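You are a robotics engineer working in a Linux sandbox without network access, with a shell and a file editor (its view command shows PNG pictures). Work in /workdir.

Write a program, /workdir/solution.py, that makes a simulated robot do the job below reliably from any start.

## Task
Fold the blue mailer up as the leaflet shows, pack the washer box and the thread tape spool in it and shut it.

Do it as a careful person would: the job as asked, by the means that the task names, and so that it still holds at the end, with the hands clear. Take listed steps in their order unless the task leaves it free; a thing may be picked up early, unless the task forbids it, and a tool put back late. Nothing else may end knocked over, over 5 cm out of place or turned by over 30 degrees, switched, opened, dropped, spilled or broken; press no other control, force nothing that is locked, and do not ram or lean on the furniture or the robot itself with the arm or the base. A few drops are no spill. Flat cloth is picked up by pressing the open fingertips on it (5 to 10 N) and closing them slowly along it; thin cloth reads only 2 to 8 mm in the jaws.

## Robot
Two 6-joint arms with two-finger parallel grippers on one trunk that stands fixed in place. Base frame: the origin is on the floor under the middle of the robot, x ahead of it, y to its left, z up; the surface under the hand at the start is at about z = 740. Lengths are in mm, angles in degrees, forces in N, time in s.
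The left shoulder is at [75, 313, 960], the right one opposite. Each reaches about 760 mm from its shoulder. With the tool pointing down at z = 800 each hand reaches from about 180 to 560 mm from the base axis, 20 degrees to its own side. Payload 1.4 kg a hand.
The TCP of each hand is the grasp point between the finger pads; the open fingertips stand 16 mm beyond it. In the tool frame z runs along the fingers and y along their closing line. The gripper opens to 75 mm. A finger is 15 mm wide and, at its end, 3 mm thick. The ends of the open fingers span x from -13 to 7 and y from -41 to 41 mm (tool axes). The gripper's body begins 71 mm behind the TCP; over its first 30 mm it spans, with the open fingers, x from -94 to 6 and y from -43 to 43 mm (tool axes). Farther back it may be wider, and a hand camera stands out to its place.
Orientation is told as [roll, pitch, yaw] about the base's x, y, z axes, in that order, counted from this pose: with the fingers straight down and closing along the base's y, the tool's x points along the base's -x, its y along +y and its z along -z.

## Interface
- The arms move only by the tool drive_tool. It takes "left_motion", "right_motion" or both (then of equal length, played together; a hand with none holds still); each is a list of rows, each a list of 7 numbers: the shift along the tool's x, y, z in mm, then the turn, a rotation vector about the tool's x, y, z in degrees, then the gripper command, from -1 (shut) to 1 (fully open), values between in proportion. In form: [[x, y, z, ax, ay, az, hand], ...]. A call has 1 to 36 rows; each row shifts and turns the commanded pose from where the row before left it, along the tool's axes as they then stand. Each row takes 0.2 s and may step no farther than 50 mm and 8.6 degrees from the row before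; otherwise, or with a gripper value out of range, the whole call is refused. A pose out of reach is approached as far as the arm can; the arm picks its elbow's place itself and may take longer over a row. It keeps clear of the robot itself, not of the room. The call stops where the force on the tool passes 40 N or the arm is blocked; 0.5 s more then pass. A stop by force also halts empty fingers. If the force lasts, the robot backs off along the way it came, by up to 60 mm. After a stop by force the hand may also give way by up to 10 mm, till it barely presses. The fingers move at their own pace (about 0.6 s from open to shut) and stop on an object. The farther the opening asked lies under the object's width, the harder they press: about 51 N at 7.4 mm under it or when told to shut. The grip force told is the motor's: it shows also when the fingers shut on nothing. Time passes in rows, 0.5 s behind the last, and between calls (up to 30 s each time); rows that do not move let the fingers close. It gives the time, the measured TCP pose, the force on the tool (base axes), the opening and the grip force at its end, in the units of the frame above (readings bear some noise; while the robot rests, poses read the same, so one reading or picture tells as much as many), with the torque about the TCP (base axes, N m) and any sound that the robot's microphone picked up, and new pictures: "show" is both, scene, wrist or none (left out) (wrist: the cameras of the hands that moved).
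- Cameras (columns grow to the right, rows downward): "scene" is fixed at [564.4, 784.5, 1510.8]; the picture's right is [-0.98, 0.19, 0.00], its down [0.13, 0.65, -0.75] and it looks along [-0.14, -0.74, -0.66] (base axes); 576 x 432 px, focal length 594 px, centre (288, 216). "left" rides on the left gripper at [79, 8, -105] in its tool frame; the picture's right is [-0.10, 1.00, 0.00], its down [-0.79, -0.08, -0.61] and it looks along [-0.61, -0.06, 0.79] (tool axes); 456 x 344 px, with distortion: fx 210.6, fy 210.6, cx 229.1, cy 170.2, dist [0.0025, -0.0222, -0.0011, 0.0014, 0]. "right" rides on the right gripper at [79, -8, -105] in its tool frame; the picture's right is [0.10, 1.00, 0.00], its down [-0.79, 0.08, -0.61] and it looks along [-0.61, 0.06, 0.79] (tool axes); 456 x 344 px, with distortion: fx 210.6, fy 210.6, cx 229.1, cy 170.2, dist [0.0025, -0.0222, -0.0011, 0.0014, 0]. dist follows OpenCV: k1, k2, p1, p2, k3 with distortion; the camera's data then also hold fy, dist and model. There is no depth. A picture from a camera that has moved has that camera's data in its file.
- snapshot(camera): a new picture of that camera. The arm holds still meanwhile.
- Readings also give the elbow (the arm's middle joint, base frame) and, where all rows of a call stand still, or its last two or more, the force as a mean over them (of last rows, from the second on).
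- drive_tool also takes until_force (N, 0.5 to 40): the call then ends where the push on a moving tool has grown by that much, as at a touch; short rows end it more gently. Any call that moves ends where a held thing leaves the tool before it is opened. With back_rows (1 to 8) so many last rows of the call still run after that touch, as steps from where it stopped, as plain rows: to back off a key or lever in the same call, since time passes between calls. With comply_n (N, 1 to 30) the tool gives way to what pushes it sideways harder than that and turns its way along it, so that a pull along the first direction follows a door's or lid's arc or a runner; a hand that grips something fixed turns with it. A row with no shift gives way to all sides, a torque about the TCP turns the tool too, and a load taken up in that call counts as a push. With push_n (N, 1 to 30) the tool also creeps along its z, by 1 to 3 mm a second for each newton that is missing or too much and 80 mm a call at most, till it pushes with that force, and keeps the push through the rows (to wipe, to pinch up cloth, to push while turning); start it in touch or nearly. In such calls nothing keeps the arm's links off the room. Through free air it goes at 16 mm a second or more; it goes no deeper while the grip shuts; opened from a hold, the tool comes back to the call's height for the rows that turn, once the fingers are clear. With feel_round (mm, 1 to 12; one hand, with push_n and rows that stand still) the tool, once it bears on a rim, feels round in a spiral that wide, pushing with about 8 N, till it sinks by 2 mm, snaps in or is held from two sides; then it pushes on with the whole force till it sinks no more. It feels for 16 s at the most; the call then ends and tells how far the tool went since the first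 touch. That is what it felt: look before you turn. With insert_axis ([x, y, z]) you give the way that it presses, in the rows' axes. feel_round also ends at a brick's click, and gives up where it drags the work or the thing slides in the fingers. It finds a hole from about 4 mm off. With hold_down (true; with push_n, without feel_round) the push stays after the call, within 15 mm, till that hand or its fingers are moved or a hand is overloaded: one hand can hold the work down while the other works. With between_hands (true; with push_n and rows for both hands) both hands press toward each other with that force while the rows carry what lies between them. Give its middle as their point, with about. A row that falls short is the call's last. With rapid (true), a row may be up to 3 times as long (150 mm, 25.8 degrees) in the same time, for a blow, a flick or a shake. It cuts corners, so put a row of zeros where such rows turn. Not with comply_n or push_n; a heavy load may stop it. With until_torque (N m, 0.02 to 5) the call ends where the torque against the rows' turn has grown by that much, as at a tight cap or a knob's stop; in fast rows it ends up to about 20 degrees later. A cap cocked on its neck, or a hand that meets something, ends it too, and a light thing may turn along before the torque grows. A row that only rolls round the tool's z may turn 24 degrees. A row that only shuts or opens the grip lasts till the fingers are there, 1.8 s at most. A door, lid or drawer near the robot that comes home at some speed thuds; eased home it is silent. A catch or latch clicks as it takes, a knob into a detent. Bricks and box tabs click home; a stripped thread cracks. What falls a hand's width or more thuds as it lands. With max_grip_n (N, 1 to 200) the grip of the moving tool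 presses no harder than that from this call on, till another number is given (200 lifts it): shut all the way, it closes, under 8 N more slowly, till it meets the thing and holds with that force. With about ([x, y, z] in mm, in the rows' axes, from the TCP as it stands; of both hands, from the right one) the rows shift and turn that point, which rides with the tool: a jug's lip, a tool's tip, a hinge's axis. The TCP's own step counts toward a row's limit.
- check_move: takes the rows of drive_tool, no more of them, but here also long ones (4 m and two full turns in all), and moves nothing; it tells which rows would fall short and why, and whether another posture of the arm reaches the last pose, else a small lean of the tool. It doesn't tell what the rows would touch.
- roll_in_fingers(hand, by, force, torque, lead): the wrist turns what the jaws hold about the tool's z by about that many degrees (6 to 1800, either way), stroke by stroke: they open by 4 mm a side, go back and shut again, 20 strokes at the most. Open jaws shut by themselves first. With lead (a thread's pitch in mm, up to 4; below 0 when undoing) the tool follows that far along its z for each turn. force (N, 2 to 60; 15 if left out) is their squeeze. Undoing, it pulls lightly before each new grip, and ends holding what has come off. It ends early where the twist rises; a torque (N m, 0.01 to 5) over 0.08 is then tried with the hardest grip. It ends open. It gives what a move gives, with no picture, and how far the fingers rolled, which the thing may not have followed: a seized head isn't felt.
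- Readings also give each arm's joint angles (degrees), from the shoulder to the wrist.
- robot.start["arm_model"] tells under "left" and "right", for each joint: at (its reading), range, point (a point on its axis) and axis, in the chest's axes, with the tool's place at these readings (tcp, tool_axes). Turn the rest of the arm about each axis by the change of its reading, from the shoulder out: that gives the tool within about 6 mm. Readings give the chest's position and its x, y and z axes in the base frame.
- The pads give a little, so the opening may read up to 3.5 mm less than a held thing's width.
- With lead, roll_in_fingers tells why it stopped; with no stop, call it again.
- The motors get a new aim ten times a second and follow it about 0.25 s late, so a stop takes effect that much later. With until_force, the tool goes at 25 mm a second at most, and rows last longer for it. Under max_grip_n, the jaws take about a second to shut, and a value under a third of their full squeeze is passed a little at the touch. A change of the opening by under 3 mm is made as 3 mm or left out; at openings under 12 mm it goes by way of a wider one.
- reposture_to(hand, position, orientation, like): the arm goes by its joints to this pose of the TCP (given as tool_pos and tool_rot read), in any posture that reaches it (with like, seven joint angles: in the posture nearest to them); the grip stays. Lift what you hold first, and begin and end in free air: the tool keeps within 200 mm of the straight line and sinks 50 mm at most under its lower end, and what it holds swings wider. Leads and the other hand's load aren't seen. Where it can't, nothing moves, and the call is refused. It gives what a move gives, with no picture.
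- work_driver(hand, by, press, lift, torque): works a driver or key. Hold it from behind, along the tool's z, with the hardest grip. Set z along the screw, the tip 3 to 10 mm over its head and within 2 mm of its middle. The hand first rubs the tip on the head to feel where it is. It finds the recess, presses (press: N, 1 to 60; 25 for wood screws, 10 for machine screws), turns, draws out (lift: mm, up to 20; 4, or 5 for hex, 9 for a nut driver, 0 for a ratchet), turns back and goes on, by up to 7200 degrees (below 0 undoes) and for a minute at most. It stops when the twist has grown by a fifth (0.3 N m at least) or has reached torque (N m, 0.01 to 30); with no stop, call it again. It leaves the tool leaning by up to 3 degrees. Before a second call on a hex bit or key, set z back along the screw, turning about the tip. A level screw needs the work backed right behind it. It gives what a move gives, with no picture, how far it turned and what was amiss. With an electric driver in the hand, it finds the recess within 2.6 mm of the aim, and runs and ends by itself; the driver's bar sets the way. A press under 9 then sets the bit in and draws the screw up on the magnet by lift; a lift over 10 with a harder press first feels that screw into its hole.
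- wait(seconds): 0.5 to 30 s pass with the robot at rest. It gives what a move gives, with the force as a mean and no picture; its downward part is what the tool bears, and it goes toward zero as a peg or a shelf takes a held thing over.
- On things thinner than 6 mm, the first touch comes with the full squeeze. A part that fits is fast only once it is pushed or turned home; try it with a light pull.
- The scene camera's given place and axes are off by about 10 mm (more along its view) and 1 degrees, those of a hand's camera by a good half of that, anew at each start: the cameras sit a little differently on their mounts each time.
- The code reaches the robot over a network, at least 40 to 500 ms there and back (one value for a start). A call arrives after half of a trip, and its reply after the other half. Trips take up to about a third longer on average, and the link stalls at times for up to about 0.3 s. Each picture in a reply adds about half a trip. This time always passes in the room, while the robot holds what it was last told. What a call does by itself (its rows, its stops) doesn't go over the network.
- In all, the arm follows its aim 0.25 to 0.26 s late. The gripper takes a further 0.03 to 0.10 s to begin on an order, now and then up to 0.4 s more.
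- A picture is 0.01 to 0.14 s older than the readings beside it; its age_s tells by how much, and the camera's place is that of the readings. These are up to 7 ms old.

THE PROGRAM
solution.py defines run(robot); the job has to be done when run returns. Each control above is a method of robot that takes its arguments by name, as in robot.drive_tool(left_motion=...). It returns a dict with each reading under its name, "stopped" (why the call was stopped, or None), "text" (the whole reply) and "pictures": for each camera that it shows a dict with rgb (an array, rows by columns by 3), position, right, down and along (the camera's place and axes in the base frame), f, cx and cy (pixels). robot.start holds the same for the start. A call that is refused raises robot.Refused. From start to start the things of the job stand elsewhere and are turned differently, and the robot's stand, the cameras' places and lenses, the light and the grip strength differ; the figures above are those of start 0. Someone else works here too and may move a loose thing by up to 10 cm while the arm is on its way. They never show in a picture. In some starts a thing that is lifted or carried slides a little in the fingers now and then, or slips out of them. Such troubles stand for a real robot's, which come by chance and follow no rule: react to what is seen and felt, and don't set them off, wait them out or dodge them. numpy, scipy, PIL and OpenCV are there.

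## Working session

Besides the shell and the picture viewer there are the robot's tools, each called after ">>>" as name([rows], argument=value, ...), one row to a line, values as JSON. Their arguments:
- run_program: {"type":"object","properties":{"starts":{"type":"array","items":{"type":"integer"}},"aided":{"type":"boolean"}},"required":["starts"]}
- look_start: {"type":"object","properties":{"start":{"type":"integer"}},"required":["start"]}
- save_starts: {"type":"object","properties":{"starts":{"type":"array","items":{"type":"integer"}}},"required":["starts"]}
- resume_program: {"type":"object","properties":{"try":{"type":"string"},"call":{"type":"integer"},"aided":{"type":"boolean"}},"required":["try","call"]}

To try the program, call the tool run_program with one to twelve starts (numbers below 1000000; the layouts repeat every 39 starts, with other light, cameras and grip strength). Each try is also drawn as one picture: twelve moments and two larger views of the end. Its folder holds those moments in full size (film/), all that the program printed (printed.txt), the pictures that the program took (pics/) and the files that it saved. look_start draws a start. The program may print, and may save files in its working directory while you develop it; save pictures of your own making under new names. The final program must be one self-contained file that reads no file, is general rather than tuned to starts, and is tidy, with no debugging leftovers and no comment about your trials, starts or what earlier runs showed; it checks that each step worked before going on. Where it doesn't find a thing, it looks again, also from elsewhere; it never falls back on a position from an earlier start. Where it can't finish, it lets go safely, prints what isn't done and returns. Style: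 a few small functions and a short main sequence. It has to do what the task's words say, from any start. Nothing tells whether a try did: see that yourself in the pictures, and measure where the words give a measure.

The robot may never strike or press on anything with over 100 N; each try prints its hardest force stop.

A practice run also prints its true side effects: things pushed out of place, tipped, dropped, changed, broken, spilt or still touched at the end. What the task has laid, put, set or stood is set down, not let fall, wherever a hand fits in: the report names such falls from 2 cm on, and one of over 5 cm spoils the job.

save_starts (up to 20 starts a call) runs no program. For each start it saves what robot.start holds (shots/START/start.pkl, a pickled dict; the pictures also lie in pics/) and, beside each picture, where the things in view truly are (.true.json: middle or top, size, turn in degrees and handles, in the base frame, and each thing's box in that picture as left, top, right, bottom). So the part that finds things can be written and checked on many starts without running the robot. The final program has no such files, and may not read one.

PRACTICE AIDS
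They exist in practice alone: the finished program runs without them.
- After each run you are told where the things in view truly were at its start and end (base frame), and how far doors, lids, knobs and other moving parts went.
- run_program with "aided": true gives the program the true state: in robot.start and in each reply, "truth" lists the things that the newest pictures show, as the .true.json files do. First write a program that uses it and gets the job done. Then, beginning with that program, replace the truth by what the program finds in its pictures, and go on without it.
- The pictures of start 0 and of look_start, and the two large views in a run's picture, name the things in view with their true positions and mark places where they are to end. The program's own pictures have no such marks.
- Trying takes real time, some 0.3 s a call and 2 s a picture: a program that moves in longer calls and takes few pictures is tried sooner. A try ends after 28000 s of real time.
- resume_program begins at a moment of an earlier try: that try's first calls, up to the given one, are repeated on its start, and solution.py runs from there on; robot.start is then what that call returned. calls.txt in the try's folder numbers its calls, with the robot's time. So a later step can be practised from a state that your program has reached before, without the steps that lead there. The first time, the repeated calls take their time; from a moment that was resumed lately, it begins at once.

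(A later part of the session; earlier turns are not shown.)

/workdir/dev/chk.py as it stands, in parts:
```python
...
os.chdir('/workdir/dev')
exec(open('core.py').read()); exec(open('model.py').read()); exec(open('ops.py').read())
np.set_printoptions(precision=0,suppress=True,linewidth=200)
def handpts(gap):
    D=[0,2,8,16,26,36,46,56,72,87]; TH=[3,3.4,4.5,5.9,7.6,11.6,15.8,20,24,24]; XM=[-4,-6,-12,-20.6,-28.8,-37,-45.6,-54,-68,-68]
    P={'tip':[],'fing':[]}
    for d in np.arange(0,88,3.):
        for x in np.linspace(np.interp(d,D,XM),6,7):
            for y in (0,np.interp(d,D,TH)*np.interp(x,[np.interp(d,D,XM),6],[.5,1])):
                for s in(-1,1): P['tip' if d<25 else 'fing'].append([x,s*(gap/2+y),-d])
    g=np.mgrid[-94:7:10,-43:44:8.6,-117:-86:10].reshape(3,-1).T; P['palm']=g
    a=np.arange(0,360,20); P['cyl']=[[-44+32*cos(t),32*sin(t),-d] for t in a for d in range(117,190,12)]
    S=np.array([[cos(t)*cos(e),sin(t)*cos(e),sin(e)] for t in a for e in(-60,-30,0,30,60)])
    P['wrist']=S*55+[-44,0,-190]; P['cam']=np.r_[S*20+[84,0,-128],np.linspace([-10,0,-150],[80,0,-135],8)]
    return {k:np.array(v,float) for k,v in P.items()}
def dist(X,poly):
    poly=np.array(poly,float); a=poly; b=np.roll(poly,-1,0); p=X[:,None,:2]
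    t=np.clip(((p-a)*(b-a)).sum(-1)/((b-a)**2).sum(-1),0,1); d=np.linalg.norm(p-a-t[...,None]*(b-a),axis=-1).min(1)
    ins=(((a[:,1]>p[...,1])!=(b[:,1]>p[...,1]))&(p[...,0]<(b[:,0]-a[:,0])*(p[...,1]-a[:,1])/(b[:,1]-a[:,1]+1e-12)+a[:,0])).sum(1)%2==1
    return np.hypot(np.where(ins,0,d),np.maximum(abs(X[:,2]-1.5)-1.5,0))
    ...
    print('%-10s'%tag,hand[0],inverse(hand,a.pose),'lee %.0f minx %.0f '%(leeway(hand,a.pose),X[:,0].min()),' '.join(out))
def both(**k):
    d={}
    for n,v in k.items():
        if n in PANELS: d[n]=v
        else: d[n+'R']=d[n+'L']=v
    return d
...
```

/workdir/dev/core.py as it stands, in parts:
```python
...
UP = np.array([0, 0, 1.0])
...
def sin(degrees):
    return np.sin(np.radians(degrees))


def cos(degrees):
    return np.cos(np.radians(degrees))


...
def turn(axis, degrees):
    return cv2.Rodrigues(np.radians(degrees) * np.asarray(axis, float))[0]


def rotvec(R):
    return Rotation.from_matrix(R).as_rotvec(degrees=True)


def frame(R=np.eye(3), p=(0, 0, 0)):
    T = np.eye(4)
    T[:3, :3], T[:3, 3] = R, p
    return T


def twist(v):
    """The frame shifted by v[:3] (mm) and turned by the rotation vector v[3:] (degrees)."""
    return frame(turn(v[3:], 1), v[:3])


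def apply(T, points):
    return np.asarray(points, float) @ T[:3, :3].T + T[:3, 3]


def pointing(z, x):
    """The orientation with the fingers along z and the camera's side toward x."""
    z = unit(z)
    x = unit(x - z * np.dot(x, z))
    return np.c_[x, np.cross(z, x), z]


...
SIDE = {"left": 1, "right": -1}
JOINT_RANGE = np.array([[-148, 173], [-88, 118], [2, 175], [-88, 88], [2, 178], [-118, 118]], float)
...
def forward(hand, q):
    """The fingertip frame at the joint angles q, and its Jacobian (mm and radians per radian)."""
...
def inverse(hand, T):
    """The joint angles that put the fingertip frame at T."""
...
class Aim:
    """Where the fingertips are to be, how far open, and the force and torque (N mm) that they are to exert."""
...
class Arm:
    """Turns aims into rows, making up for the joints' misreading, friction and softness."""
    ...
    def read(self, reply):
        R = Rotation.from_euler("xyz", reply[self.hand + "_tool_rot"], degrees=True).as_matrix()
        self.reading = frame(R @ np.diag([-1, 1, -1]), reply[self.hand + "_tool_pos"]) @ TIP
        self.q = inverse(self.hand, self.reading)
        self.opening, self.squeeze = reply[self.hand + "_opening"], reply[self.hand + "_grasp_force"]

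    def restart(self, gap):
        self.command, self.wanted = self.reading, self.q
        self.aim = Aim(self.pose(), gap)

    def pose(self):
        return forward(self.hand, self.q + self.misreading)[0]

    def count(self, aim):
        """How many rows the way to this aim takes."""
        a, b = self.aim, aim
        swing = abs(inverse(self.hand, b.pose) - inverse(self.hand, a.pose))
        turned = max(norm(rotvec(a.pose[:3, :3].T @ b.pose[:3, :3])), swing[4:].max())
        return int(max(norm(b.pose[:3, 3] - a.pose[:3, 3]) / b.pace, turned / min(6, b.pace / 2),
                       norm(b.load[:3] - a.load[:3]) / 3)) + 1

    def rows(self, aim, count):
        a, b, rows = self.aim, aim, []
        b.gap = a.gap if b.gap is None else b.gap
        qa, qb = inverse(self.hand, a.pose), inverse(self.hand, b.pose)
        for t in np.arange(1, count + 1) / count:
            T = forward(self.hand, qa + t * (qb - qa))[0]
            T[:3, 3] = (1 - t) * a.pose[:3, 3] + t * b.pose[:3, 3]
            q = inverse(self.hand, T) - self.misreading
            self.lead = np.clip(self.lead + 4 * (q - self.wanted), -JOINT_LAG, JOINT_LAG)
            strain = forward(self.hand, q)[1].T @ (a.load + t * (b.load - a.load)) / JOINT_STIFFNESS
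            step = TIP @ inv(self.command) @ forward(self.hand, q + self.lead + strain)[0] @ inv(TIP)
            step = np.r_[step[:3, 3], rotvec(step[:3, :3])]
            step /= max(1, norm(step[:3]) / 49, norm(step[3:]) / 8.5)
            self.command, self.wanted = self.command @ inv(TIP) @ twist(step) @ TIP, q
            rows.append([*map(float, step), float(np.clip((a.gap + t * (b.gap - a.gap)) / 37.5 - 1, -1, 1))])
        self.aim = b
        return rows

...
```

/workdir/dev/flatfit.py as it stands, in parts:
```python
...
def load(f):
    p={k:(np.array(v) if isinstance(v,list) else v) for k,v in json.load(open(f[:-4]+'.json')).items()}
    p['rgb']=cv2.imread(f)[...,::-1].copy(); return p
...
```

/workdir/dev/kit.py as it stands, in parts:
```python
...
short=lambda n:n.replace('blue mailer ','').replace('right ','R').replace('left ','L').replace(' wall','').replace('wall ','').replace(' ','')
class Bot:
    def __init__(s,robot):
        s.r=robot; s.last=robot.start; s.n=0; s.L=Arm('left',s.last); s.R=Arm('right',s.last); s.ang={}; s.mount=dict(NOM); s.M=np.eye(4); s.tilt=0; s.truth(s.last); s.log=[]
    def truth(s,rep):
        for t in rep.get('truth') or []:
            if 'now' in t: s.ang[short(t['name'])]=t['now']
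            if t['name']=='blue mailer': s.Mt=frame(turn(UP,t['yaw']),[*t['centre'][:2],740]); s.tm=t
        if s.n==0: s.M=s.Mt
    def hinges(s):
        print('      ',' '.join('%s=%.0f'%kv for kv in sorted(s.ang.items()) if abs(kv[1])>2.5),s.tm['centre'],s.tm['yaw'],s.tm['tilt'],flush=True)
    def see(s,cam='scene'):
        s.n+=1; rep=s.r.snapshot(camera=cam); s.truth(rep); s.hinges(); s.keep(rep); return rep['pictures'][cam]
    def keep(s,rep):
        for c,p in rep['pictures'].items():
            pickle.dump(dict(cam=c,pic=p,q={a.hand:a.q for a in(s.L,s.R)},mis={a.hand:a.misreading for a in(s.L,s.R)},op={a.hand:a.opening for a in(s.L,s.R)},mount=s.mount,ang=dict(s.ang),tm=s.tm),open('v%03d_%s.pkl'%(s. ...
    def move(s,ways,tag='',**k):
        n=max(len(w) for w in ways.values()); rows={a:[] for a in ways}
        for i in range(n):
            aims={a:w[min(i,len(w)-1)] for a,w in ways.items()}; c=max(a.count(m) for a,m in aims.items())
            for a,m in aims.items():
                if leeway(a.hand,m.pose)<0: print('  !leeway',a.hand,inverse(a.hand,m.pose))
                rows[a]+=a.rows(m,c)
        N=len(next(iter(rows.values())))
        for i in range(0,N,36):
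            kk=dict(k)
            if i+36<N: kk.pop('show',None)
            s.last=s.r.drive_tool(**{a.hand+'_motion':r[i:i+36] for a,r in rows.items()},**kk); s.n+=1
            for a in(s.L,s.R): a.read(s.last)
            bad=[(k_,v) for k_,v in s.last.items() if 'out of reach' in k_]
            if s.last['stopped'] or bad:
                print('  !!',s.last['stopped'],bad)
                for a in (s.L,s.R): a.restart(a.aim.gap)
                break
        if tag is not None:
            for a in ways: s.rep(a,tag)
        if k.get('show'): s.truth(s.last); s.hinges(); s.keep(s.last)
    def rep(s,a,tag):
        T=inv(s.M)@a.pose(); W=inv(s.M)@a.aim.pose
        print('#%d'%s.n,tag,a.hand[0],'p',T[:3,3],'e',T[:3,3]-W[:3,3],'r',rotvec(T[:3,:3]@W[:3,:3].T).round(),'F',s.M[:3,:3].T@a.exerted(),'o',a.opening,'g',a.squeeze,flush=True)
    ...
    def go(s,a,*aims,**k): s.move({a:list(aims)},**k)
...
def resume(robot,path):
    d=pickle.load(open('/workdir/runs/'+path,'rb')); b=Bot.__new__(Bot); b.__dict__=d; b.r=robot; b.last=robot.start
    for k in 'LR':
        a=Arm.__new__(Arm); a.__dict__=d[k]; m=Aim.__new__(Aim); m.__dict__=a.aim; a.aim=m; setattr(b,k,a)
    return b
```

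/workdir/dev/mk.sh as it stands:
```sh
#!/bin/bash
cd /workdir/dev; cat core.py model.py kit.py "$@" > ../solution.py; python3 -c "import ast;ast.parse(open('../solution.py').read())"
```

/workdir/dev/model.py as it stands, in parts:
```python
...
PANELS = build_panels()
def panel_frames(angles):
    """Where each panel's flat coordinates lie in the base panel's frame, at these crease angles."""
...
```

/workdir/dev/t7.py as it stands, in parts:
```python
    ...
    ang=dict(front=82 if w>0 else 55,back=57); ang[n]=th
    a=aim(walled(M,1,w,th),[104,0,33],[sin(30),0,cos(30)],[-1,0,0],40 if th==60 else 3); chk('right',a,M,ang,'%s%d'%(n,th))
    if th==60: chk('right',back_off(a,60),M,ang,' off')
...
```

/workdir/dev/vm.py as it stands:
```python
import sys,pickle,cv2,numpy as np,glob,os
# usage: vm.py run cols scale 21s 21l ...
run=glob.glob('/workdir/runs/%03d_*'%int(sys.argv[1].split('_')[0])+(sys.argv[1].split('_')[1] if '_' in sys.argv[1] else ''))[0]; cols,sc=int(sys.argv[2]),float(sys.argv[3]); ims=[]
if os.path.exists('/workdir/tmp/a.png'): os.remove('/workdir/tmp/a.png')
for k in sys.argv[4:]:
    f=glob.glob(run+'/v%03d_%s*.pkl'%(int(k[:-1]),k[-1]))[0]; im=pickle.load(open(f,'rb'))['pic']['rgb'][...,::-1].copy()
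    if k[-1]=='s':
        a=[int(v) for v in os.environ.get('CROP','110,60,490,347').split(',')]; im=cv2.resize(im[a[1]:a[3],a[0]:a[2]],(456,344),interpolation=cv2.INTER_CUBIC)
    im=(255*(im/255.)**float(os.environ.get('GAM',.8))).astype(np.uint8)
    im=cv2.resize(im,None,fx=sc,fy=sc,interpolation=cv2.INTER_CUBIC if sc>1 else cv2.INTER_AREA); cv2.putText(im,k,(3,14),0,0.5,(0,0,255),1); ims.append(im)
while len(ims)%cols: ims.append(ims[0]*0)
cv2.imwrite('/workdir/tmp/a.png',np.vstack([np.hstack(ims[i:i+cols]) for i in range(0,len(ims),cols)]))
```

View /workdir/start0/pics/000_scene.png

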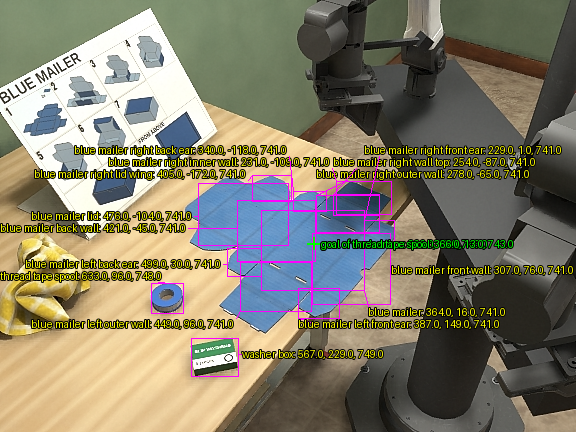

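```bash
cd /workdir/dev; cat ../runs/024_start0/printed.txt | cut -c1-220; python3 vm.py 24 3 0.9 35s 45s 50s 55s 61s 68s
```

```text
#22 hold r p [58.2 86.7  2. ] e [ 3.2  2.7 -3. ] r [ 1. -1.  0.] F [ -0.5  -0.6 -10.6] o 0.0 g 39.4
#24 top l p [-46.  135.9 144. ] e [-1.  -0.9 -0.5] r [-0.  0.  0.] F [ 0.2  1.7 -1.3] o 54.0 g 0.3
       back=114 front=4 [417.0, -40.0, 791.0] -137.0 114
#29 pinch l p [-44.5  -1.9 116.1] e [ 0.5 -3.2 -1.9] r [-0. -0.  0.] F [-0.   0.2 -0.1] o 2.0 g 51.1
       back=62 [385.0, -5.0, 790.0] -138.0 62
#30 low l p [-42.2 -54.6  21.8] e [2.8 1.1 0.4] r [ 0. -0. -1.] F [-0.5 -0.8 -2.1] o 2.0 g 51.2
       back=56 front=82 [366.0, 16.0, 743.0] -138.0 2
#31 carry l p [ -7.6 -27.6  21. ] e [ 0.9  4.1 -0.3] r [ 1.  0. -1.] F [ 0.5 -1.  -2.5] o 2.0 g 50.9
       back=57 front=93 [404.0, -4.0, 743.0] -92.0 2
       back=57 front=93 [400.0, 3.0, 741.0] -91.0 0
== saved low call 35
#37 pinch r p [105.7 -52.   31.4] e [ 1.7 -3.4 -2.6] r [-1. -0.  0.] F [-0.3  0.1 -0. ] o 0.0 g 39.6
       back=57 front=52 [400.0, 3.0, 741.0] -91.0 0
#38 top r p [108.1 -30.1  13.3] e [  4.1  -0.7 -10.3] r [ 1. -2.  1.] F [ 0.1 -0.   0.7] o 0.0 g 39.1
       back=57 front=52 [400.0, 3.0, 741.0] -91.0 0
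       back=57 front=52 [400.0, 3.0, 741.0] -91.0 0
       back=57 front=51 [399.0, 3.0, 741.0] -91.0 0
  !leeway right [  3.4  75.7  13.8 114.9  58.1  94.7]
  !leeway right [ 3.4 73.4 34.4 96.5 58.1 94.7]
  !! None [('right hand out of reach, approached as far as the arm can', 'row 8 (row 8: joint 4 at its end (1 is at the shoulder); short by 23.0 mm and 6.0 degrees)')]
#44 pinch r p [103.3  68.8  32.3] e [-0.7  0.   1.3] r [-1.  1. -0.] F [-0.7  0.6 -2. ] o 2.2 g 50.7
       back=63 front=51 [403.0, 6.0, 742.0] -93.0 0
#45 top r p [103.8  29.4  23.9] e [-0.2  0.   0.3] r [0. 0. 0.] F [-1.   1.4 -4.1] o 2.2 g 50.8
       back=136 front=51 [403.0, 6.0, 745.0] -93.0 2
       Lbackear=-4 Rbackear=-3 back=137 front=51 [404.0, 5.0, 745.0] -93.0 2
       back=137 front=51 [404.0, 7.0, 741.0] -91.0 0
== saved walls call 50
#52 hold l p [-45.    0.4  -2.1] e [-5.   0.4 -7.1] r [-0.  2.  1.] F [ 0.1  0.  -7.1] o 0.0 g 35.2
  !! None [('right hand out of reach, approached as far as the arm can', "row 22 (row 22: the arm would meet the robot's body; short by 8.0 mm and 0.0 degrees)")]
  !leeway right [  7.4  68.2 160.8 -94.2  47.6  98.8]
  !! None [('right hand out of reach, approached as far as the arm can', "row 1 (row 1: the arm would meet the robot's body; short by 15.0 mm and 1.0 degrees)")]
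#54 sweep r p [ 174.9 -139.1   42.6] e [0. 0. 0.] r [0. 0. 0.] F [ 2.5 -1.5  1.1] o 71.0 g 0.0
       Lbackear=-4 back=62 front=51 [406.0, 7.0, 741.0] -95.0 0
  !! stopped in row 3 (right hand): the force on the tool passed its limit at 65 N (the readings are from after the stop); the commanded pose is now the measured one []
#55 squeeze r p [ 175.  -134.6   36. ] e [0. 0. 0.] r [0. 0. 0.] F [ 2.7 -1.6  1.4] o 65.5 g 0.1
       back=61 front=51 [406.0, 7.0, 742.0] -95.0 0
  !! stopped in row 2 (right hand): the force on the tool passed its limit at 40 N (the readings are from after the stop); the commanded pose is now the measured one []
       back=61 front=51 [406.0, 7.0, 742.0] -95.0 0
  !leeway right [ -4.   81.4  13.8 116.4  43.5  86.2]
  !leeway right [ -4.   93.9  13.8 103.9  43.5  86.2]
  !! None [('right hand out of reach, approached as far as the arm can', 'row 14 (row 14: joint 4 at its end (1 is at the shoulder); short by 17.0 mm and 4.0 degrees)')]
#60 sweep r p [89.5 80.3 45.9] e [ 5.6 15.3 18.6] r [ 4.  1. -1.] F [-4.3 -1.4 -1.6] o 70.8 g 0.0
       back=61 front=51 [407.0, 7.0, 741.0] -95.0 0
#61 squeeze r p [61.4 62.9 35.1] e [4.6 3.5 4.7] r [-0. -1. -1.] F [-2.1 -0.1 -0.6] o 22.2 g 0.0
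       back=62 front=51 [410.0, 8.0, 742.0] -93.0 0
       back=62 front=51 [409.0, 10.0, 742.0] -94.0 0
  !leeway right [-1.9 61.  53.1 95.5 42.4 88.9]
  !! None [('right hand out of reach, approached as far as the arm can', 'row 2 (row 2: joint 4 at its end (1 is at the shoulder); short by 11.0 mm and 1.0 degrees)')]
       back=62 front=51 [409.0, 10.0, 741.0] -94.0 0
== saved ears1 call 68
```

View /workdir/tmp/a.png

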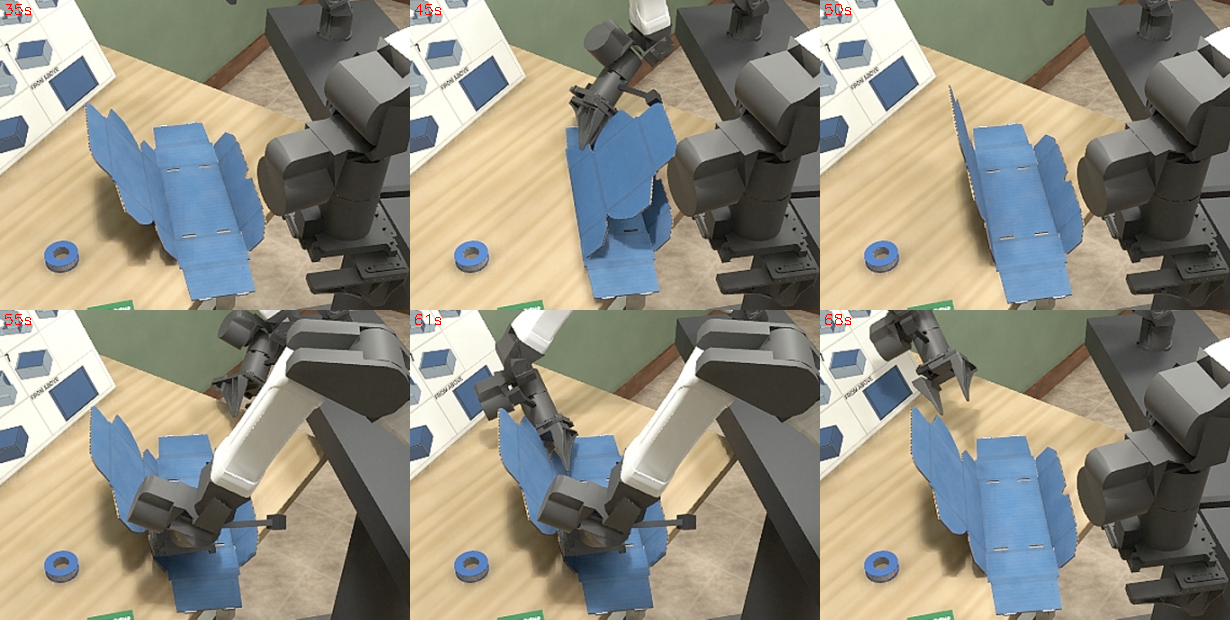

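```bash
cd /workdir/dev
python3 - <<'E'
s=open('core.py').read()
s=s.replace('''            T = forward(self.hand, qa + t * (qb - qa))[0]
            T[:3, 3] = (1 - t) * a.pose[:3, 3] + t * b.pose[:3, 3]
            q = inverse(self.hand, T) - self.misreading
''','''            q = qa + t * (qb - qa) - self.misreading
''')
s=s.replace("turned / min(6, b.pace / 2)","turned / min(7, b.pace / 2)")
open('core.py','w').write(s)
s=open('kit.py').read()
s=s.replace("""                for a in (s.L,s.R): a.restart(a.aim.gap)
                break""","""                for a in (s.L,s.R): a.restart(a.aim.gap); s.rep(a,'STOP')
                s.see(); raise SystemExit""")
s=s.replace("""            bad=[(k_,v)""","""            snd=[(k_,v) for k_,v in s.last.items() if ('sound' in k_ or 'hear' in k_ or 'micro' in k_) and v]
            if snd: print('  SOUND',s.n,snd)
            bad=[(k_,v)""")
s=s.replace("if 'now' in t: s.ang[short(t['name'])]=t['now']","if 'now' in t: s.ang[NAMES.get(short(t['name']),short(t['name']))]=t['now']; s.fresh.add(NAMES.get(short(t['name']),short(t['name'])))")
s=s.replace("    def truth(s,rep):\n","    def truth(s,rep):\n        s.fresh=set()\n")
s=s.replace("' '.join('%s=%.0f'%kv for kv in sorted(s.ang.items()) if abs(kv[1])>2.5)","' '.join('%s=%.0f'%kv+'?'*(kv[0] not in s.fresh) for kv in sorted(s.ang.items()) if abs(kv[1])>2.5)")
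s=s.replace("ang=dict(s.ang),tm=s.tm)","ang=dict(s.ang),fresh=set(s.fresh),tm=s.tm)")
s=s.replace("class Bot:","NAMES={S+a:b+S for S in 'LR' for a,b in (('frontear','fear'),('backear','bear'),('outer','outer'),('top','top'),('inner','inner'),('lidwing','wing'))}|{'tuckflap':'flap','lidflap':'flap'}\nclass Bot:")
s=s.replace("    return b\n","    b.ang={NAMES.get(k,k):v for k,v in b.ang.items()}; b.fresh=set()\n    return b\n")
open('kit.py','w').write(s)
E
python3 - <<'E'
import json
for t in json.load(open('/workdir/shots/0/pics/000_scene.true.json')): print({k:v for k,v in t.items() if k!='box'} if 'now' not in t or 'flap' in t['name'] or 'lid'==t['name'][-3:] or 'right' in t['name'] else t['name'])
E
grep -rhi -o ".\{60\}sound.\{80\}\|.\{40\}heard.\{80\}" ../runs/*/calls.txt ../runs/*/printed.txt | head -3; head -c 900 ../runs/024_start0/calls.txt
```

```text
1 2.8 s drive_tool
2 5.1 s drive_tool
3 5.2 s snapshot
4 8.3 s drive_tool
5 8.4 s snapshot
6 13.7 s drive_tool
7 13.8 s snapshot
8 16.9 s drive_tool
9 16.9 s snapshot
10 20.0 s drive_tool
11 22.2 s drive_tool
12 22.2 s snapshot
13 25.4 s drive_tool
14 25.6 s snapshot
15 30.9 s drive_tool
16 30.9 s snapshot
17 34.0 s drive_tool
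18 34.1 s snapshot
19 37.2 s drive_tool
20 37.5 s snapshot
21 41.1 s drive_tool
22 43.2 s drive_tool
23 51.0 s drive_tool
24 57.6 s drive_tool
25 64.4 s wait
26 66.8 s drive_tool
27 68.7 s drive_tool
28 71.9 s drive_tool
29 74.7 s drive_tool
30 78.5 s drive_tool
31 81.5 s drive_tool
32 85.1 s wait
33 87.8 s drive_tool
34 92.2 s drive_tool
35 92.3 s snapshot
36 97.5 s drive_tool
37 100.3 s drive_tool
38 102.3 s drive_tool
39 109.9 s wait
40 110.0 s snapshot
41 113.6 s drive_tool
42 113.7 s snapshot
43 115.9 s drive_tool
44 119.1 s drive_tool
45 122.7 s drive_tool
46Traceback (most recent call last):
  File "<stdin>", line 2, in <module>
AttributeError: 'str' object has no attribute 'items'
```

```bash
cd /workdir/dev
python3 - <<'E'
import json,pickle
d=json.load(open('/workdir/shots/0/pics/000_scene.true.json')); 
L=d if isinstance(d,list) else [v for v in d.values() if isinstance(v,list)][0]
print([t['name'] for t in L]); print([t for t in L if 'now' not in t][:5]); print([t for t in L if 'now' in t][:2])
s=pickle.load(open('/workdir/shots/0/start.pkl','rb')); print(s.keys())
E
```

```text
['blue mailer', 'washer box', 'blue mailer inside', 'thread tape spool', 'blue mailer right outer wall', 'blue mailer right wall top', 'blue mailer right front ear', 'blue mailer right inner wall', 'blue mailer right back ear', 'blue mailer front wall', 'blue mailer back wall', 'blue mailer right lid wing', 'blue mailer lid', 'blue mailer left front ear', 'blue mailer left outer wall', 'blue mailer left back ear']
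[{'name': 'blue mailer', 'centre': [364.0, 16.0, 741.0], 'size': [176.0, 108.0, 3.0], 'yaw': -137.0, 'tilt': 0, 'foot_top_z': [740.0, 743.0], 'box': [261, 210, 364, 290]}, {'name': 'washer box', 'centre': [567.0, 229.0, 749.0], 'size': [65.0, 45.0, 18.0], 'yaw': -178.0, 'tilt': 0, 'foot_top_z': [740.0, 758.0], 'box': [191, 338, 238, 376]}, {'name': 'blue mailer inside', 'top': [366.0, 13.0, 743.0], 'size': [132.0, 81.0], 'yaw': -137.0}, {'name': 'thread tape spool', 'centre': [633.0, 96.0, 748.0], 'size': [52.0, 52.0, 16.0], 'yaw': 35.0, 'tilt': 0, 'foot_top_z': [740.0, 756.0], 'box': [151, 283, 183, 313]}]
[{'name': 'blue mailer right outer wall', 'centre': [278.0, -65.0, 741.0], 'moves': 'turns', 'axis': [-0.68, 0.73, 0.0], 'pivot': [299.0, -45.0, 741.0], 'now': -0.0, 'shut_open': [90.0, 0.0], 'box': [316, 195, 379, 232]}, {'name': 'blue mailer right wall top', 'centre': [254.0, -87.0, 741.0], 'moves': 'turns', 'axis': [-0.68, 0.73, 0.0], 'pivot': [257.0, -85.0, 741.0], 'now': 0.0, 'shut_open': [90.0, 0.0], 'box': [333, 194, 379, 215]}]
dict_keys(['stopped', 'text', 'time_s', 'left_tool_pos', 'left_tool_rot', 'left_contact_force', 'left_ft_torque', 'left_opening', 'left_grasp_force', 'left_joint angles', 'left_elbow', 'right_tool_pos', 'right_tool_rot', 'right_contact_force', 'right_ft_torque', 'right_opening', 'right_grasp_force', 'right_joint angles', 'right_elbow', 'chest position', 'chest axes', 'pictures', 'arm_model'])
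```

```bash
cd /workdir/dev
python3 - <<'E'
s=open('kit.py').read()
s=s.replace("""snd=[(k_,v) for k_,v in s.last.items() if ('sound' in k_ or 'hear' in k_ or 'micro' in k_) and v]""","""snd=[(k_,v) for k_,v in s.last.items() if not k_.startswith(('left_','right_','chest')) and k_ not in ('stopped','text','time_s','pictures','truth')]""")
s=s.replace("""(('frontear','fear'),('backear','bear'),('outer','outer'),('top','top'),('inner','inner'),('lidwing','wing'))}""","""(('frontear','fear'),('backear','bear'),('outer','outer'),('top','top'),('inner','inner'),('lidwing','wing'))}""")
s=s.replace("    def keep(s,rep):","""    def look(s,tag=''):
        f=set()
        for c in ('left','right','scene'):
            s.n+=1; rep=s.r.snapshot(camera=c); s.truth(rep); f|=s.fresh; s.keep(rep)
        s.fresh=f; print('look',tag,s.n); s.hinges(); s.M=s.Mt
    def wait(s,t): s.r.wait(seconds=t); s.n+=1
    def keep(s,rep):""")
open('kit.py','w').write(s)
E
cp ops.py ops_old.py
cat > ops.py <<'E'
HAND={1:'R',-1:'L'}
def aim(F,p,wrist,camera,gap=0,other=None,force=(0,0,0),torque=(0,0,0),pace=20):
    A=F[:3,:3]; R=pointing(-A@wrist,A@camera); p=apply(F,p)
    if other is not None: p=p+R[:,1]*np.sign(R[:,1]@A@other)*gap/2
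    return Aim(frame(R,p),gap,A@force,np.linalg.det(A)*A@torque,pace)
def back_off(a,d,gap=None,pace=35): return Aim(a.pose@frame(p=[0,0,-d]),a.gap if gap is None else gap,pace=pace)
def shifted(a,d,gap=None,pace=35): return Aim(frame(p=d)@a.pose,a.gap if gap is None else gap,pace=pace)
def sided(M,s): return M@np.diag([s,1,1,1])
def walled(M,s,w,th): return sided(M,s)@frame(np.array([[1,0,0],[0,-w*sin(th),w*cos(th)],[0,cos(th),sin(th)]]),[0,w*53.9,1.5])
arm=lambda b,s:getattr(b,HAND[s])
def home(M,s): return aim(sided(M,s),[190,-50,150],[.62,-.2,.75],[0,-1,0],75,pace=40)
def go_home(b,s,*via): b.go(arm(b,s),*via,home(b.W,s),tag=None)
def hold(b,a,F,p,wrist,camera,N=10):
    at=lambda z,**k:aim(F,[*p,z],wrist,camera,**k)
    b.go(a,shifted(at(12),[0,0,110]),at(30),at(9),at(5,force=[0,0,-N]),tag='hold')
ray=lambda a:np.array([0,-cos(a),sin(a)])
def swing(b,top=116):
    L,R,M=b.L,b.R,b.M; x=-48
    hold(b,R,M,[55,84],[.3,.68,.66],[1,0,0],N=11)
    def hook(al,F=0):
        n=np.array([0,sin(al),cos(al)])
        return aim(M,np.array([x,53.9,1.5])+165.8*ray(al)-1.5*n-25*ray(max(al,55)),ray(55),[-1,0,0],55,UP,F*n,pace=14)
    a=hook(0); o=lambda d,**k:shifted(a,M[:3,:3]@d,**k)
    b.go(L,shifted(aim(M,[x,-110,0],ray(80),[-1,0,0],55),[0,0,150],pace=40),o([0,-28,45]),o([0,-28,-6],pace=15),o([0,0,-6],pace=10),*[hook(al,.6+al/130) for al in np.linspace(10,top,10)],tag='top')
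    b.wait(3); b.go(L,hook(100),hook(85),hook(72),tag=None)
    b.go(R,shifted(R.aim,[0,0,6],pace=8),back_off(shifted(R.aim,[0,0,12]),60),home(b.W,1),tag=None)
def wall_grip(M,s,th,gap=0,press=0,T=0,tilt=38,pace=14):
    F=walled(M,s,-1,th); down=F[:3,:3].T@[0,0,-press]
    return aim(F,[48,0,34],[sin(tilt),0,cos(tilt)],[1,0,0],gap,force=down,torque=np.array([-T,0,0])+np.cross([0,0,-34],down),pace=pace)
def tipped(M,al): return M@frame(p=[0,53.9,1.5])@frame(turn([-1,0,0],al))@frame(p=[0,-53.9,-1.5])
def lower(b):
    L,M,W=b.L,b.M,b.W
    g=lambda al,phi,**k:wall_grip(tipped(M,al),-1,phi-al,**k)
    b.go(L,g(66,64,gap=55),g(66,64,gap=20),g(66,64),g(66,64),tag='pinch')
    b.go(L,*[g(al,62,press=1) for al in (50,35,20)],g(0,65,press=2,T=100),g(0,85,press=2,T=130),tag='low')
    D=inv(M)@W; v=np.r_[D[:3,3],rotvec(D[:3,:3])]
    b.go(L,*[wall_grip(M@twist(v*t),-1,85,press=2,T=130) for t in (.25,.5,.75,1)],tag='carry')
    b.go(L,*[wall_grip(W,-1,th,press=1+th/50,T=2.1*th) for th in (100,115,128,140)],show='both',tag='top'); b.wait(7)
    end=wall_grip(W,-1,84,gap=30)
    b.go(L,wall_grip(W,-1,110,T=100,press=1),wall_grip(W,-1,84),end,back_off(end,60),shifted(back_off(end,70),[0,0,50]),home(W,-1),tag=None); b.M=W
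def overfold_back(b,top=140):
    a=b.R; M=b.M; rest=b.ang['back']
    def at(th,gap=0,T=0,out=0,pace=14):
        F=walled(M,1,1,th); down=F[:3,:3].T@[0,0,-T/108-1*(T>0)]
        return aim(F,[104+out,0,33+out/4],[sin(32),0,cos(32)],[-1,0,0],gap,force=down,torque=np.array([-T,0,0])+np.cross([0,0,-33],down),pace=pace)
    t0=rest+10
    b.go(a,at(80,45,out=90,pace=40),at(t0,45,out=45,pace=30),at(t0,45,pace=20),at(t0),at(t0),tag='pinch')
    b.go(a,*[at(th,T=4*(th-max(rest,th/2))) for th in np.linspace(t0+15,top,5)],show='both',tag='top'); b.wait(7)
    b.go(a,at(110,T=100),at(84),at(84,30),at(84,30,out=45,pace=30),at(84,30,out=90,pace=40),home(b.W,1),tag=None)
def take(b,s):
    a=arm(b,s); g=wall_grip(b.M,s,b.ang['front'],gap=36,pace=20)
    b.go(a,shifted(back_off(g,70),[0,0,50],pace=40),back_off(g,45),g,wall_grip(b.M,s,b.ang['front']),wall_grip(b.M,s,88,press=2),tag='take')
def leave(b,s):
    a=arm(b,s); g=wall_grip(b.M,s,85,gap=30)
    go_home(b,s,wall_grip(b.M,s,85),g,back_off(g,45),shifted(back_off(g,70),[0,0,50]))
def ear(b,s,w,top=150):
    a=arm(b,s); F=walled(b.M,s,w,b.ang['back'] if w>0 else 88); r=34
    def at(th,f=0,o=0,up=0,pace=14):
        n=np.array([-sin(th),cos(th),0]); c=np.array([85+r*cos(th),r*sin(th),17+up])-(5+o)*n
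        return aim(F,c,[sin(38),np.interp(th,[0,60,150],[-.05,0,.35]),cos(38)],[-1,0,0],0,force=f*n,pace=pace)
    b.go(a,back_off(at(0,o=12),90,pace=40),back_off(at(0,o=12),40),at(0,o=12),*[at(th,f=th/52) for th in np.linspace(20,top,7)],show='both',tag='ear'); b.wait(6)
    b.go(a,at(top-25,f=1),at(105),at(85,o=8),back_off(at(85,o=8),80),tag=None)
u2=lambda a:np.array([cos(a),0,sin(a)])
def chain(al,ga,d=32): return np.array([88.2,0,1.5])+58*u2(al)+7*u2(al+ga/2)+d*u2(al+ga)+2*u2(al+ga-90)
def hem_aim(F,p,tau,gap,force=(0,0,0),pace=12):
    w=u2(90-tau)
    return aim(F,p,w*cos(25)+[0,-sin(25),0],[0,-1,0],gap,u2(-tau),force,pace=pace)
def hem(b,s):
    a,h=arm(b,s),arm(b,-s); F=sided(b.M,s)
    rolled=lambda t:b.M@frame(p=[-s*88.2,0,8*t])@frame(turn([0,-s,0],15*t))@frame(p=[s*88.2,0,0])
    b.go(h,wall_grip(rolled(.5),-s,88),wall_grip(rolled(1),-s,88),show='both',tag='roll')
    P=chain(20,15,36); push=lambda al,ga:ga/50*u2(al+ga+90)
    b.go(a,hem_aim(F,P+[70,0,25],58,0,pace=40),hem_aim(F,P+[40,0,-4],58,0,pace=25),hem_aim(F,P,58,0,pace=20),tag='under')
    b.go(h,wall_grip(rolled(.5),-s,88),wall_grip(b.M,-s,88,press=3),show='both',tag='down')
    b.go(a,*[hem_aim(F,chain(al,ga),55,g,push(al,ga)) for al,ga,g in ((32,28,0),(44,44,25),(54,64,48))],show='both',tag='raise')
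    for al,ga,r in ((62,88,48),(76,106,45),(88,128,42),(90,155,32)):
        P,Q=chain(al,ga),np.array([88.2,0,1.5])+r*u2(al)+2*u2(al-90); d=P-Q
        b.go(a,hem_aim(F,P,np.degrees(np.arctan2(d[2],-d[0])),norm(d),[-1.2,0,-ga/70]),show='both',tag='roll%d'%ga)
    at=lambda g,z=20:hem_aim(F,[89.7-g,0,z] if g>10 else [84.7,0,z],0,g)
    b.go(a,at(16),at(0),at(0),show='both',tag='pinch'); b.wait(2)
    o=hem_aim(F,[69,0,20],0,32); go_home(b,s,o,back_off(o,60),shifted(back_off(o,70),F[:3,:3]@[50,0,40]))
E
cat > dry.py <<'E'
import os,sys
os.chdir('/workdir/dev')
for f in ('core.py','model.py','kit.py','ops.py'): exec(open(f).read())
from scipy.spatial import cKDTree
np.set_printoptions(precision=0,suppress=True,linewidth=200)
src=open('chk.py').read(); exec(src[src.index('def handpts'):src.index('def chk')]); exec(src[src.index('def both'):])
from functools import lru_cache
HP=lru_cache(None)(handpts)
class Dry(Bot):
    def __init__(s,M,ang,W=None,at=None):
        s.M=M; s.W=M if W is None else W; s.ang=dict(ang); s.n=0; s.skip=set(); s.rows=0
        for k,h in (('L','left'),('R','right')):
            a=Arm.__new__(Arm); a.hand=h; a.aim=home(s.W,-SIDE[h]); a.opening=2.5; setattr(s,k,a)
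    def wait(s,t): s.rows+=5*t
    def look(s,tag=''): pass
    def see(s,c=''): pass
    def save(s,n): pass
    def move(s,ways,tag='',**k):
        n=max(len(w) for w in ways.values()); worst={}; fr={n_:inv(s.M@T) for n_,T in panel_frames(s.ang).items()}
        def note(key,v,i):
            if v<worst.get(key,(1e9,))[0]: worst[key]=(v,i)
        for i in range(n):
            aims={a:w[min(i,len(w)-1)] for a,w in ways.items()}; c=max(a.count(m) for a,m in aims.items()); s.rows+=c
            for a,m in aims.items(): m.gap=a.aim.gap if m.gap is None else m.gap
            for t in np.linspace(0,1,min(c,7)+1)[1:]:
                H={}
                for a in (s.L,s.R):
                    m=aims.get(a,a.aim); q=(1-t)*inverse(a.hand,a.aim.pose)+t*inverse(a.hand,m.pose); T=forward(a.hand,q)[0]
                    H[a]={k_:apply(T,v) for k_,v in HP(round((1-t)*a.aim.gap+t*m.gap)).items()}
                    if a not in aims: continue
                    lee=np.minimum(q-JOINT_RANGE[:,0],JOINT_RANGE[:,1]-q); lee[2]=min(lee[2],(q[2]-22)/2); note('J%d'%(lee.argmin()+1),lee.min(),i+t)
                    for k_,X in H[a].items():
                        note('body',body_distance(X).min(),i+t)
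                        if k_!='tip': note(k_+':table',X[:,2].min()-740,i+t)
                        for p in PANELS:
                            if p not in s.skip or k_ not in('tip','fing'): note(k_+':'+p,dist(apply(fr[p],X),PANELS[p][3]).min(),i+t)
                note('other',cKDTree(np.vstack(list(H[s.L].values()))).query(np.vstack(list(H[s.R].values())))[0].min(),i+t)
            for a,m in aims.items(): a.aim=m
        lim=lambda k:60 if k in('other','body') else 10 if k[0]=='J' else 4 if k[:3] in('tip','fin') else 12
        print('%-7s'%(tag or '-'),''.join(a.hand[0] for a in ways),' '.join('%s=%.0f@%.1f'%(k_,v,i) for k_,(v,i) in worst.items() if v<lim(k_)))
def body_distance(X):
    return np.linalg.norm(np.maximum(abs(X-[30,0,855])-[120,430,40],0),axis=1)
E
cat > t8.py <<'E'
exec(open('/workdir/dev/dry.py').read())
W=frame(turn(UP,float(sys.argv[3])),[float(sys.argv[1]),float(sys.argv[2]),740])
b=Dry(W,dict(front=82,back=57)); print('home',inverse('left',b.L.aim.pose),inverse('right',b.R.aim.pose))
b.skip={'front','fearL'}; b.ang['front']=140; b.L.aim=wall_grip(W,-1,128); b.go(b.L,wall_grip(W,-1,140),tag='front140'); b.ang['front']=82;  b.L.aim=home(W,-1)
print('-- back'); b.skip={'bearR','back'}; overfold_back(b); b.ang['back']=82
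for s in (1,-1):
    S=HAND[s]; print('-- take',-s); b.skip={'front'}; take(b,-s); b.ang['front']=88
    for w,n in((-1,'fear'),(1,'bear')):
        print('-- ear',s,w); b.skip={n+S}; ear(b,s,w); b.ang[n+S]=88
    go_home(b,s)
    if s==1: b.skip={'front'}; leave(b,-s)
print('-- hem'); b.skip={'front','outerL','topL','innerL'}; b.ang.update(outerL=90,topL=90,innerL=90); hem(b,-1); leave(b,1); print(b.rows/5,'s')
E
python3 t8.py 420 -20 -90
```

```text
home [  2.  11. 120.  33.  52.  12.] [ -5.  13. 117.  40.  50.   3.]
front140 l J4=-18@1.0 palm:back=12@1.0 palm:lid=0@1.0 palm:wingL=6@1.0 cyl:wingL=2@1.0 wrist:lid=10@1.0 wrist:wingL=1@0.5
-- back
pinch   r J4=5@2.0
top     r palm:table=5@5.0 palm:innerR=10@5.0 palm:fearR=10@5.0
-       r palm:table=3@0.2 palm:innerR=9@0.2
-- take -1
take    l 
-- ear 1 -1
ear     r 
-       r 
-- ear 1 1
ear     r palm:wingR=6@10.0 cam:wingR=11@4.0
-       r palm:wingR=8@0.5
-       r 
-       l 
-- take 1
take    r 
-- ear -1 -1
ear     l J6=6@10.0
-       l J6=7@0.5
-- ear -1 1
ear     l J6=8@10.0 palm:wingL=6@10.0 cam:wingL=11@4.0
-       l J6=8@0.5 palm:wingL=8@0.5
-       l 
-- hem
roll    r 
under   l 
down    r 
raise   l 
roll88  l 
roll106 l 
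roll128 l tip:fearL=3@1.0
roll155 l tip:fearL=2@1.0 tip:bearL=3@1.0
pinch   l tip:fearL=0@2.0 tip:bearL=0@2.0 fing:fearL=0@2.0
-       l 
-       r 
103.6 s
```

```bash
cd /workdir/dev
cat > t9.py <<'E'
exec(open('/workdir/dev/dry.py').read())
for p in ((400,0),(467,-67)):
  for yaw in (-90,-80,-70,-60):
    for tilt in (30,38,46):
        W=frame(turn(UP,yaw),[*p,740]); print(p,yaw,tilt,*[inverse('left',wall_grip(W,-1,th,tilt=tilt).pose) for th in (85,140)])
E
python3 t9.py;  python3 t8.py 467 -67 -90 | grep -v '^[a-z0-9-]* *[lr] *$';  python3 t8.py 400 0 -90 | grep -v '^[a-z0-9-]* *[lr] *$'
```

```text
(400, 0) -90 30 [ 37.  24. 125.   9.  69. -50.] [ 24.  90.  18. 108.  43. -68.]
(400, 0) -90 38 [ 33.  23. 130.   0.  61. -52.] [ 21.  78.  45.  91.  37. -67.]
(400, 0) -90 46 [ 29.  23. 135.  -9.  53. -52.] [ 19.  72.  58.  80.  31. -66.]
(400, 0) -80 30 [ 40.  23. 127.   3.  75. -37.] [ 23.  71.  56.  80.  39. -56.]
(400, 0) -80 38 [ 37.  21. 134.  -8.  68. -38.] [ 21.  65.  69.  67.  33. -53.]
(400, 0) -80 46 [ 34.  22. 140. -20.  62. -38.] [ 19.  60.  81.  54.  28. -48.]
(400, 0) -70 30 [ 44.  23. 128.   0.  81. -25.] [ 22.  61.  76.  58.  35. -42.]
(400, 0) -70 38 [ 42.  21. 136. -13.  77. -25.] [ 20.  55.  89.  43.  31. -35.]
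(400, 0) -70 46 [ 40.  21. 143. -28.  72. -25.] [ 19.  51. 101.  23.  27. -26.]
(400, 0) -60 30 [ 48.  24. 127.  -1.  88. -13.] [ 22.  52.  93.  36.  34. -24.]
(400, 0) -60 38 [ 47.  21. 136. -15.  86. -14.] [ 21.  48. 106.  16.  31. -15.]
(400, 0) -60 46 [ 45.  21. 144. -31.  83. -14.] [ 20.  45. 118.  -7.  29.  -3.]
(467, -67) -90 30 [ 38.  40.  98.  19.  70. -49.] [ 27.  92.  14. 107.  42. -64.]
(467, -67) -90 38 [ 36.  38. 105.  10.  63. -49.] [ 25.  92.  14. 103.  35. -62.]
(467, -67) -90 46 [ 33.  37. 111.  -0.  55. -49.] [ 24.  93.  14.  98.  29. -58.]
(467, -67) -80 30 [ 41.  39. 101.  14.  75. -36.] [ 27.  91.  14.  98.  37. -51.]
(467, -67) -80 38 [ 39.  36. 109.   2.  69. -36.] [ 25.  92.  14.  90.  32. -46.]
(467, -67) -80 46 [ 37.  35. 116. -10.  63. -36.] [ 23.  80.  39.  67.  27. -38.]
(467, -67) -70 30 [ 44.  38. 101.  11.  81. -25.] [ 26.  91.  14.  85.  34. -35.]
(467, -67) -70 38 [ 43.  35. 111.  -3.  77. -25.] [ 25.  73.  52.  54.  30. -26.]
(467, -67) -70 46 [ 41.  34. 119. -17.  73. -24.] [ 24.  64.  74.  28.  27. -15.]
(467, -67) -60 30 [ 47.  39. 100.  11.  88. -14.] [ 26.  69.  58.  47.  34. -17.]
(467, -67) -60 38 [ 46.  36. 110.  -4.  85. -14.] [26. 61. 78. 23. 32. -6.]
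(467, -67) -60 46 [ 45.  35. 119. -19.  83. -14.] [25. 56. 93. -1. 32.  6.]
home [  9.  20. 108.  30.  54.  20.] [-12.  25. 101.  50.  49.  -6.]
front140 l J4=-15@1.0
-- back
pinch   r J4=-15@2.0
top     r J4=1@0.3 palm:table=5@5.0 palm:innerR=10@5.0 palm:fearR=10@5.0
-       r palm:table=4@0.2 palm:innerR=10@0.2
-- take -1
-- ear 1 -1
-- ear 1 1
ear     r J4=-12@1.0 palm:wingR=6@10.0 cam:wingR=11@4.0 J3=4@2.3
-       r palm:wingR=8@0.5
-- take 1
-- ear -1 -1
ear     l J6=1@10.0
-       l J6=2@0.5
-- ear -1 1
ear     l J6=4@10.0 palm:wingL=6@10.0 cam:wingL=11@4.0 J3=3@1.0
-       l J6=4@0.5 palm:wingL=8@0.5
-- hem
roll128 l tip:fearL=3@1.0
roll155 l tip:fearL=2@1.0 tip:bearL=3@1.0
pinch   l tip:fearL=0@2.0 tip:bearL=0@2.0 fing:fearL=0@2.0
103.6 s
home [ -2.   8. 123.  36.  51.   7.] [ -2.   8. 123.  36.  51.   7.]
front140 l J4=-3@1.0 palm:back=8@1.0 palm:lid=0@1.0 palm:bearL=9@1.0 palm:wingL=1@1.0 cyl:wingL=0@1.0 wrist:lid=8@1.0 wrist:wingL=0@1.0
-- back
top     r palm:table=5@5.0 palm:innerR=10@5.0 palm:fearR=10@5.0
-       r palm:table=3@0.2 palm:innerR=9@0.2
-- take -1
-- ear 1 -1
ear     r J6=9@10.0
-       r J6=10@0.5
-- ear 1 1
ear     r J6=10@10.0 palm:wingR=6@10.0 cam:wingR=11@4.0
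-       r palm:wingR=8@0.5
-- take 1
-- ear -1 -1
ear     l J6=9@10.0
-       l J6=10@0.5
-- ear -1 1
ear     l J6=10@10.0 palm:wingL=6@10.0 cam:wingL=11@4.0
-       l palm:wingL=8@0.5
-- hem
roll128 l tip:fearL=3@1.0
roll155 l tip:fearL=2@1.0 tip:bearL=3@1.0
pinch   l tip:fearL=0@2.0 tip:bearL=0@2.0 fing:fearL=0@2.0
103.6 s
```

```bash
cd /workdir/dev
python3 - <<'E'
s=open('ops.py').read()
s=s.replace("""    L,M,W=b.L,b.M,b.W
""","""    L,M,W=b.L,b.M,b.W@frame(turn(UP,18))
""")
s=s.replace("""    end=wall_grip(W,-1,84,gap=30)
    b.go(L,wall_grip(W,-1,110,T=100,press=1),wall_grip(W,-1,84),end,back_off(end,60),shifted(back_off(end,70),[0,0,50]),home(W,-1),tag=None); b.M=W""","""    b.go(L,wall_grip(W,-1,115,T=100,press=1),wall_grip(W,-1,88,press=1),wall_grip(b.W,-1,88,press=1),tag=None); b.M=b.W; leave(b,-1)""")
s=s.replace("np.interp(th,[0,60,150],[-.05,0,.35])","np.interp(th,[0,60,150],[-.05,0.05,.45])")
s=s.replace("[sin(32),0,cos(32)]","[sin(30),0,cos(30)]")
open('ops.py','w').write(s)
s=open('t8.py').read()
s=s.replace("b.L.aim=wall_grip(W,-1,128); b.go(b.L,wall_grip(W,-1,140),tag='front140');","b.M=W@frame(turn(UP,18)); b.L.aim=wall_grip(b.M,-1,128); b.go(b.L,wall_grip(b.M,-1,140),tag='front140'); b.M=W;")
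open('t8.py','w').write(s)
E
for p in "400 0" "400 -116"; do python3 t8.py $p -90 | grep -v '^[a-z0-9-]* *[lr] *$' | grep -v '^roll1\|^pinch   l'; done
```

```text
home [ -2.   8. 123.  36.  51.   7.] [ -2.   8. 123.  36.  51.   7.]
front140 l palm:back=8@1.0 palm:lid=0@1.0 palm:bearL=9@1.0 palm:wingL=1@1.0 cyl:wingL=0@1.0 wrist:lid=8@1.0 wrist:wingL=0@1.0
-- back
top     r palm:table=8@5.0 palm:innerR=12@5.0 palm:fearR=8@5.0
-       r palm:table=6@0.2 palm:innerR=11@0.2 palm:fearR=11@0.2
-- take -1
-- ear 1 -1
ear     r J6=10@10.0
-- ear 1 1
ear     r J6=10@10.0 cam:wingR=11@4.0
-- take 1
-- ear -1 -1
ear     l J6=10@10.0
-- ear -1 1
ear     l J6=10@10.0 cam:wingL=11@4.0
-- hem
103.2 s
home [ 20.   9. 124.  20.  59.  32.] [-23.  17. 111.  56.  49. -20.]
front140 l palm:back=8@1.0 palm:lid=0@1.0 palm:bearL=9@1.0 palm:wingL=1@1.0 cyl:wingL=0@1.0 wrist:lid=8@1.0 wrist:wingL=0@1.0
-- back
pinch   r J4=1@2.0
top     r palm:table=8@5.0 palm:innerR=12@5.0 palm:fearR=8@5.0
-       r palm:table=6@0.2 palm:innerR=11@0.2
-- take -1
-- ear 1 -1
-- ear 1 1
ear     r J4=4@1.0 cam:wingR=11@4.0
-- take 1
-- ear -1 -1
ear     l J6=-10@10.0
-       l J6=-10@0.5
-- ear -1 1
ear     l J6=-5@9.0 cam:wingL=11@4.0
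-       l J6=-5@1.0
-- hem
103.0 s
```

```bash
cd /workdir/dev
cat > e13.py <<'E'
def run(robot):
    b=resume(robot,'013_start0/st_cal.pkl'); L,R=b.L,b.R; b.W=frame(turn(UP,-90),[400,0,740])
    swing(b); lower(b); b.look('front'); b.save('front')
    overfold_back(b); b.look('back'); b.save('walls')
    take(b,-1); ear(b,1,-1); ear(b,1,1); go_home(b,1); leave(b,-1); b.look('earsR'); b.save('earsR')
E
./mk.sh ops.py e13.py
```

```text
(no output)
```

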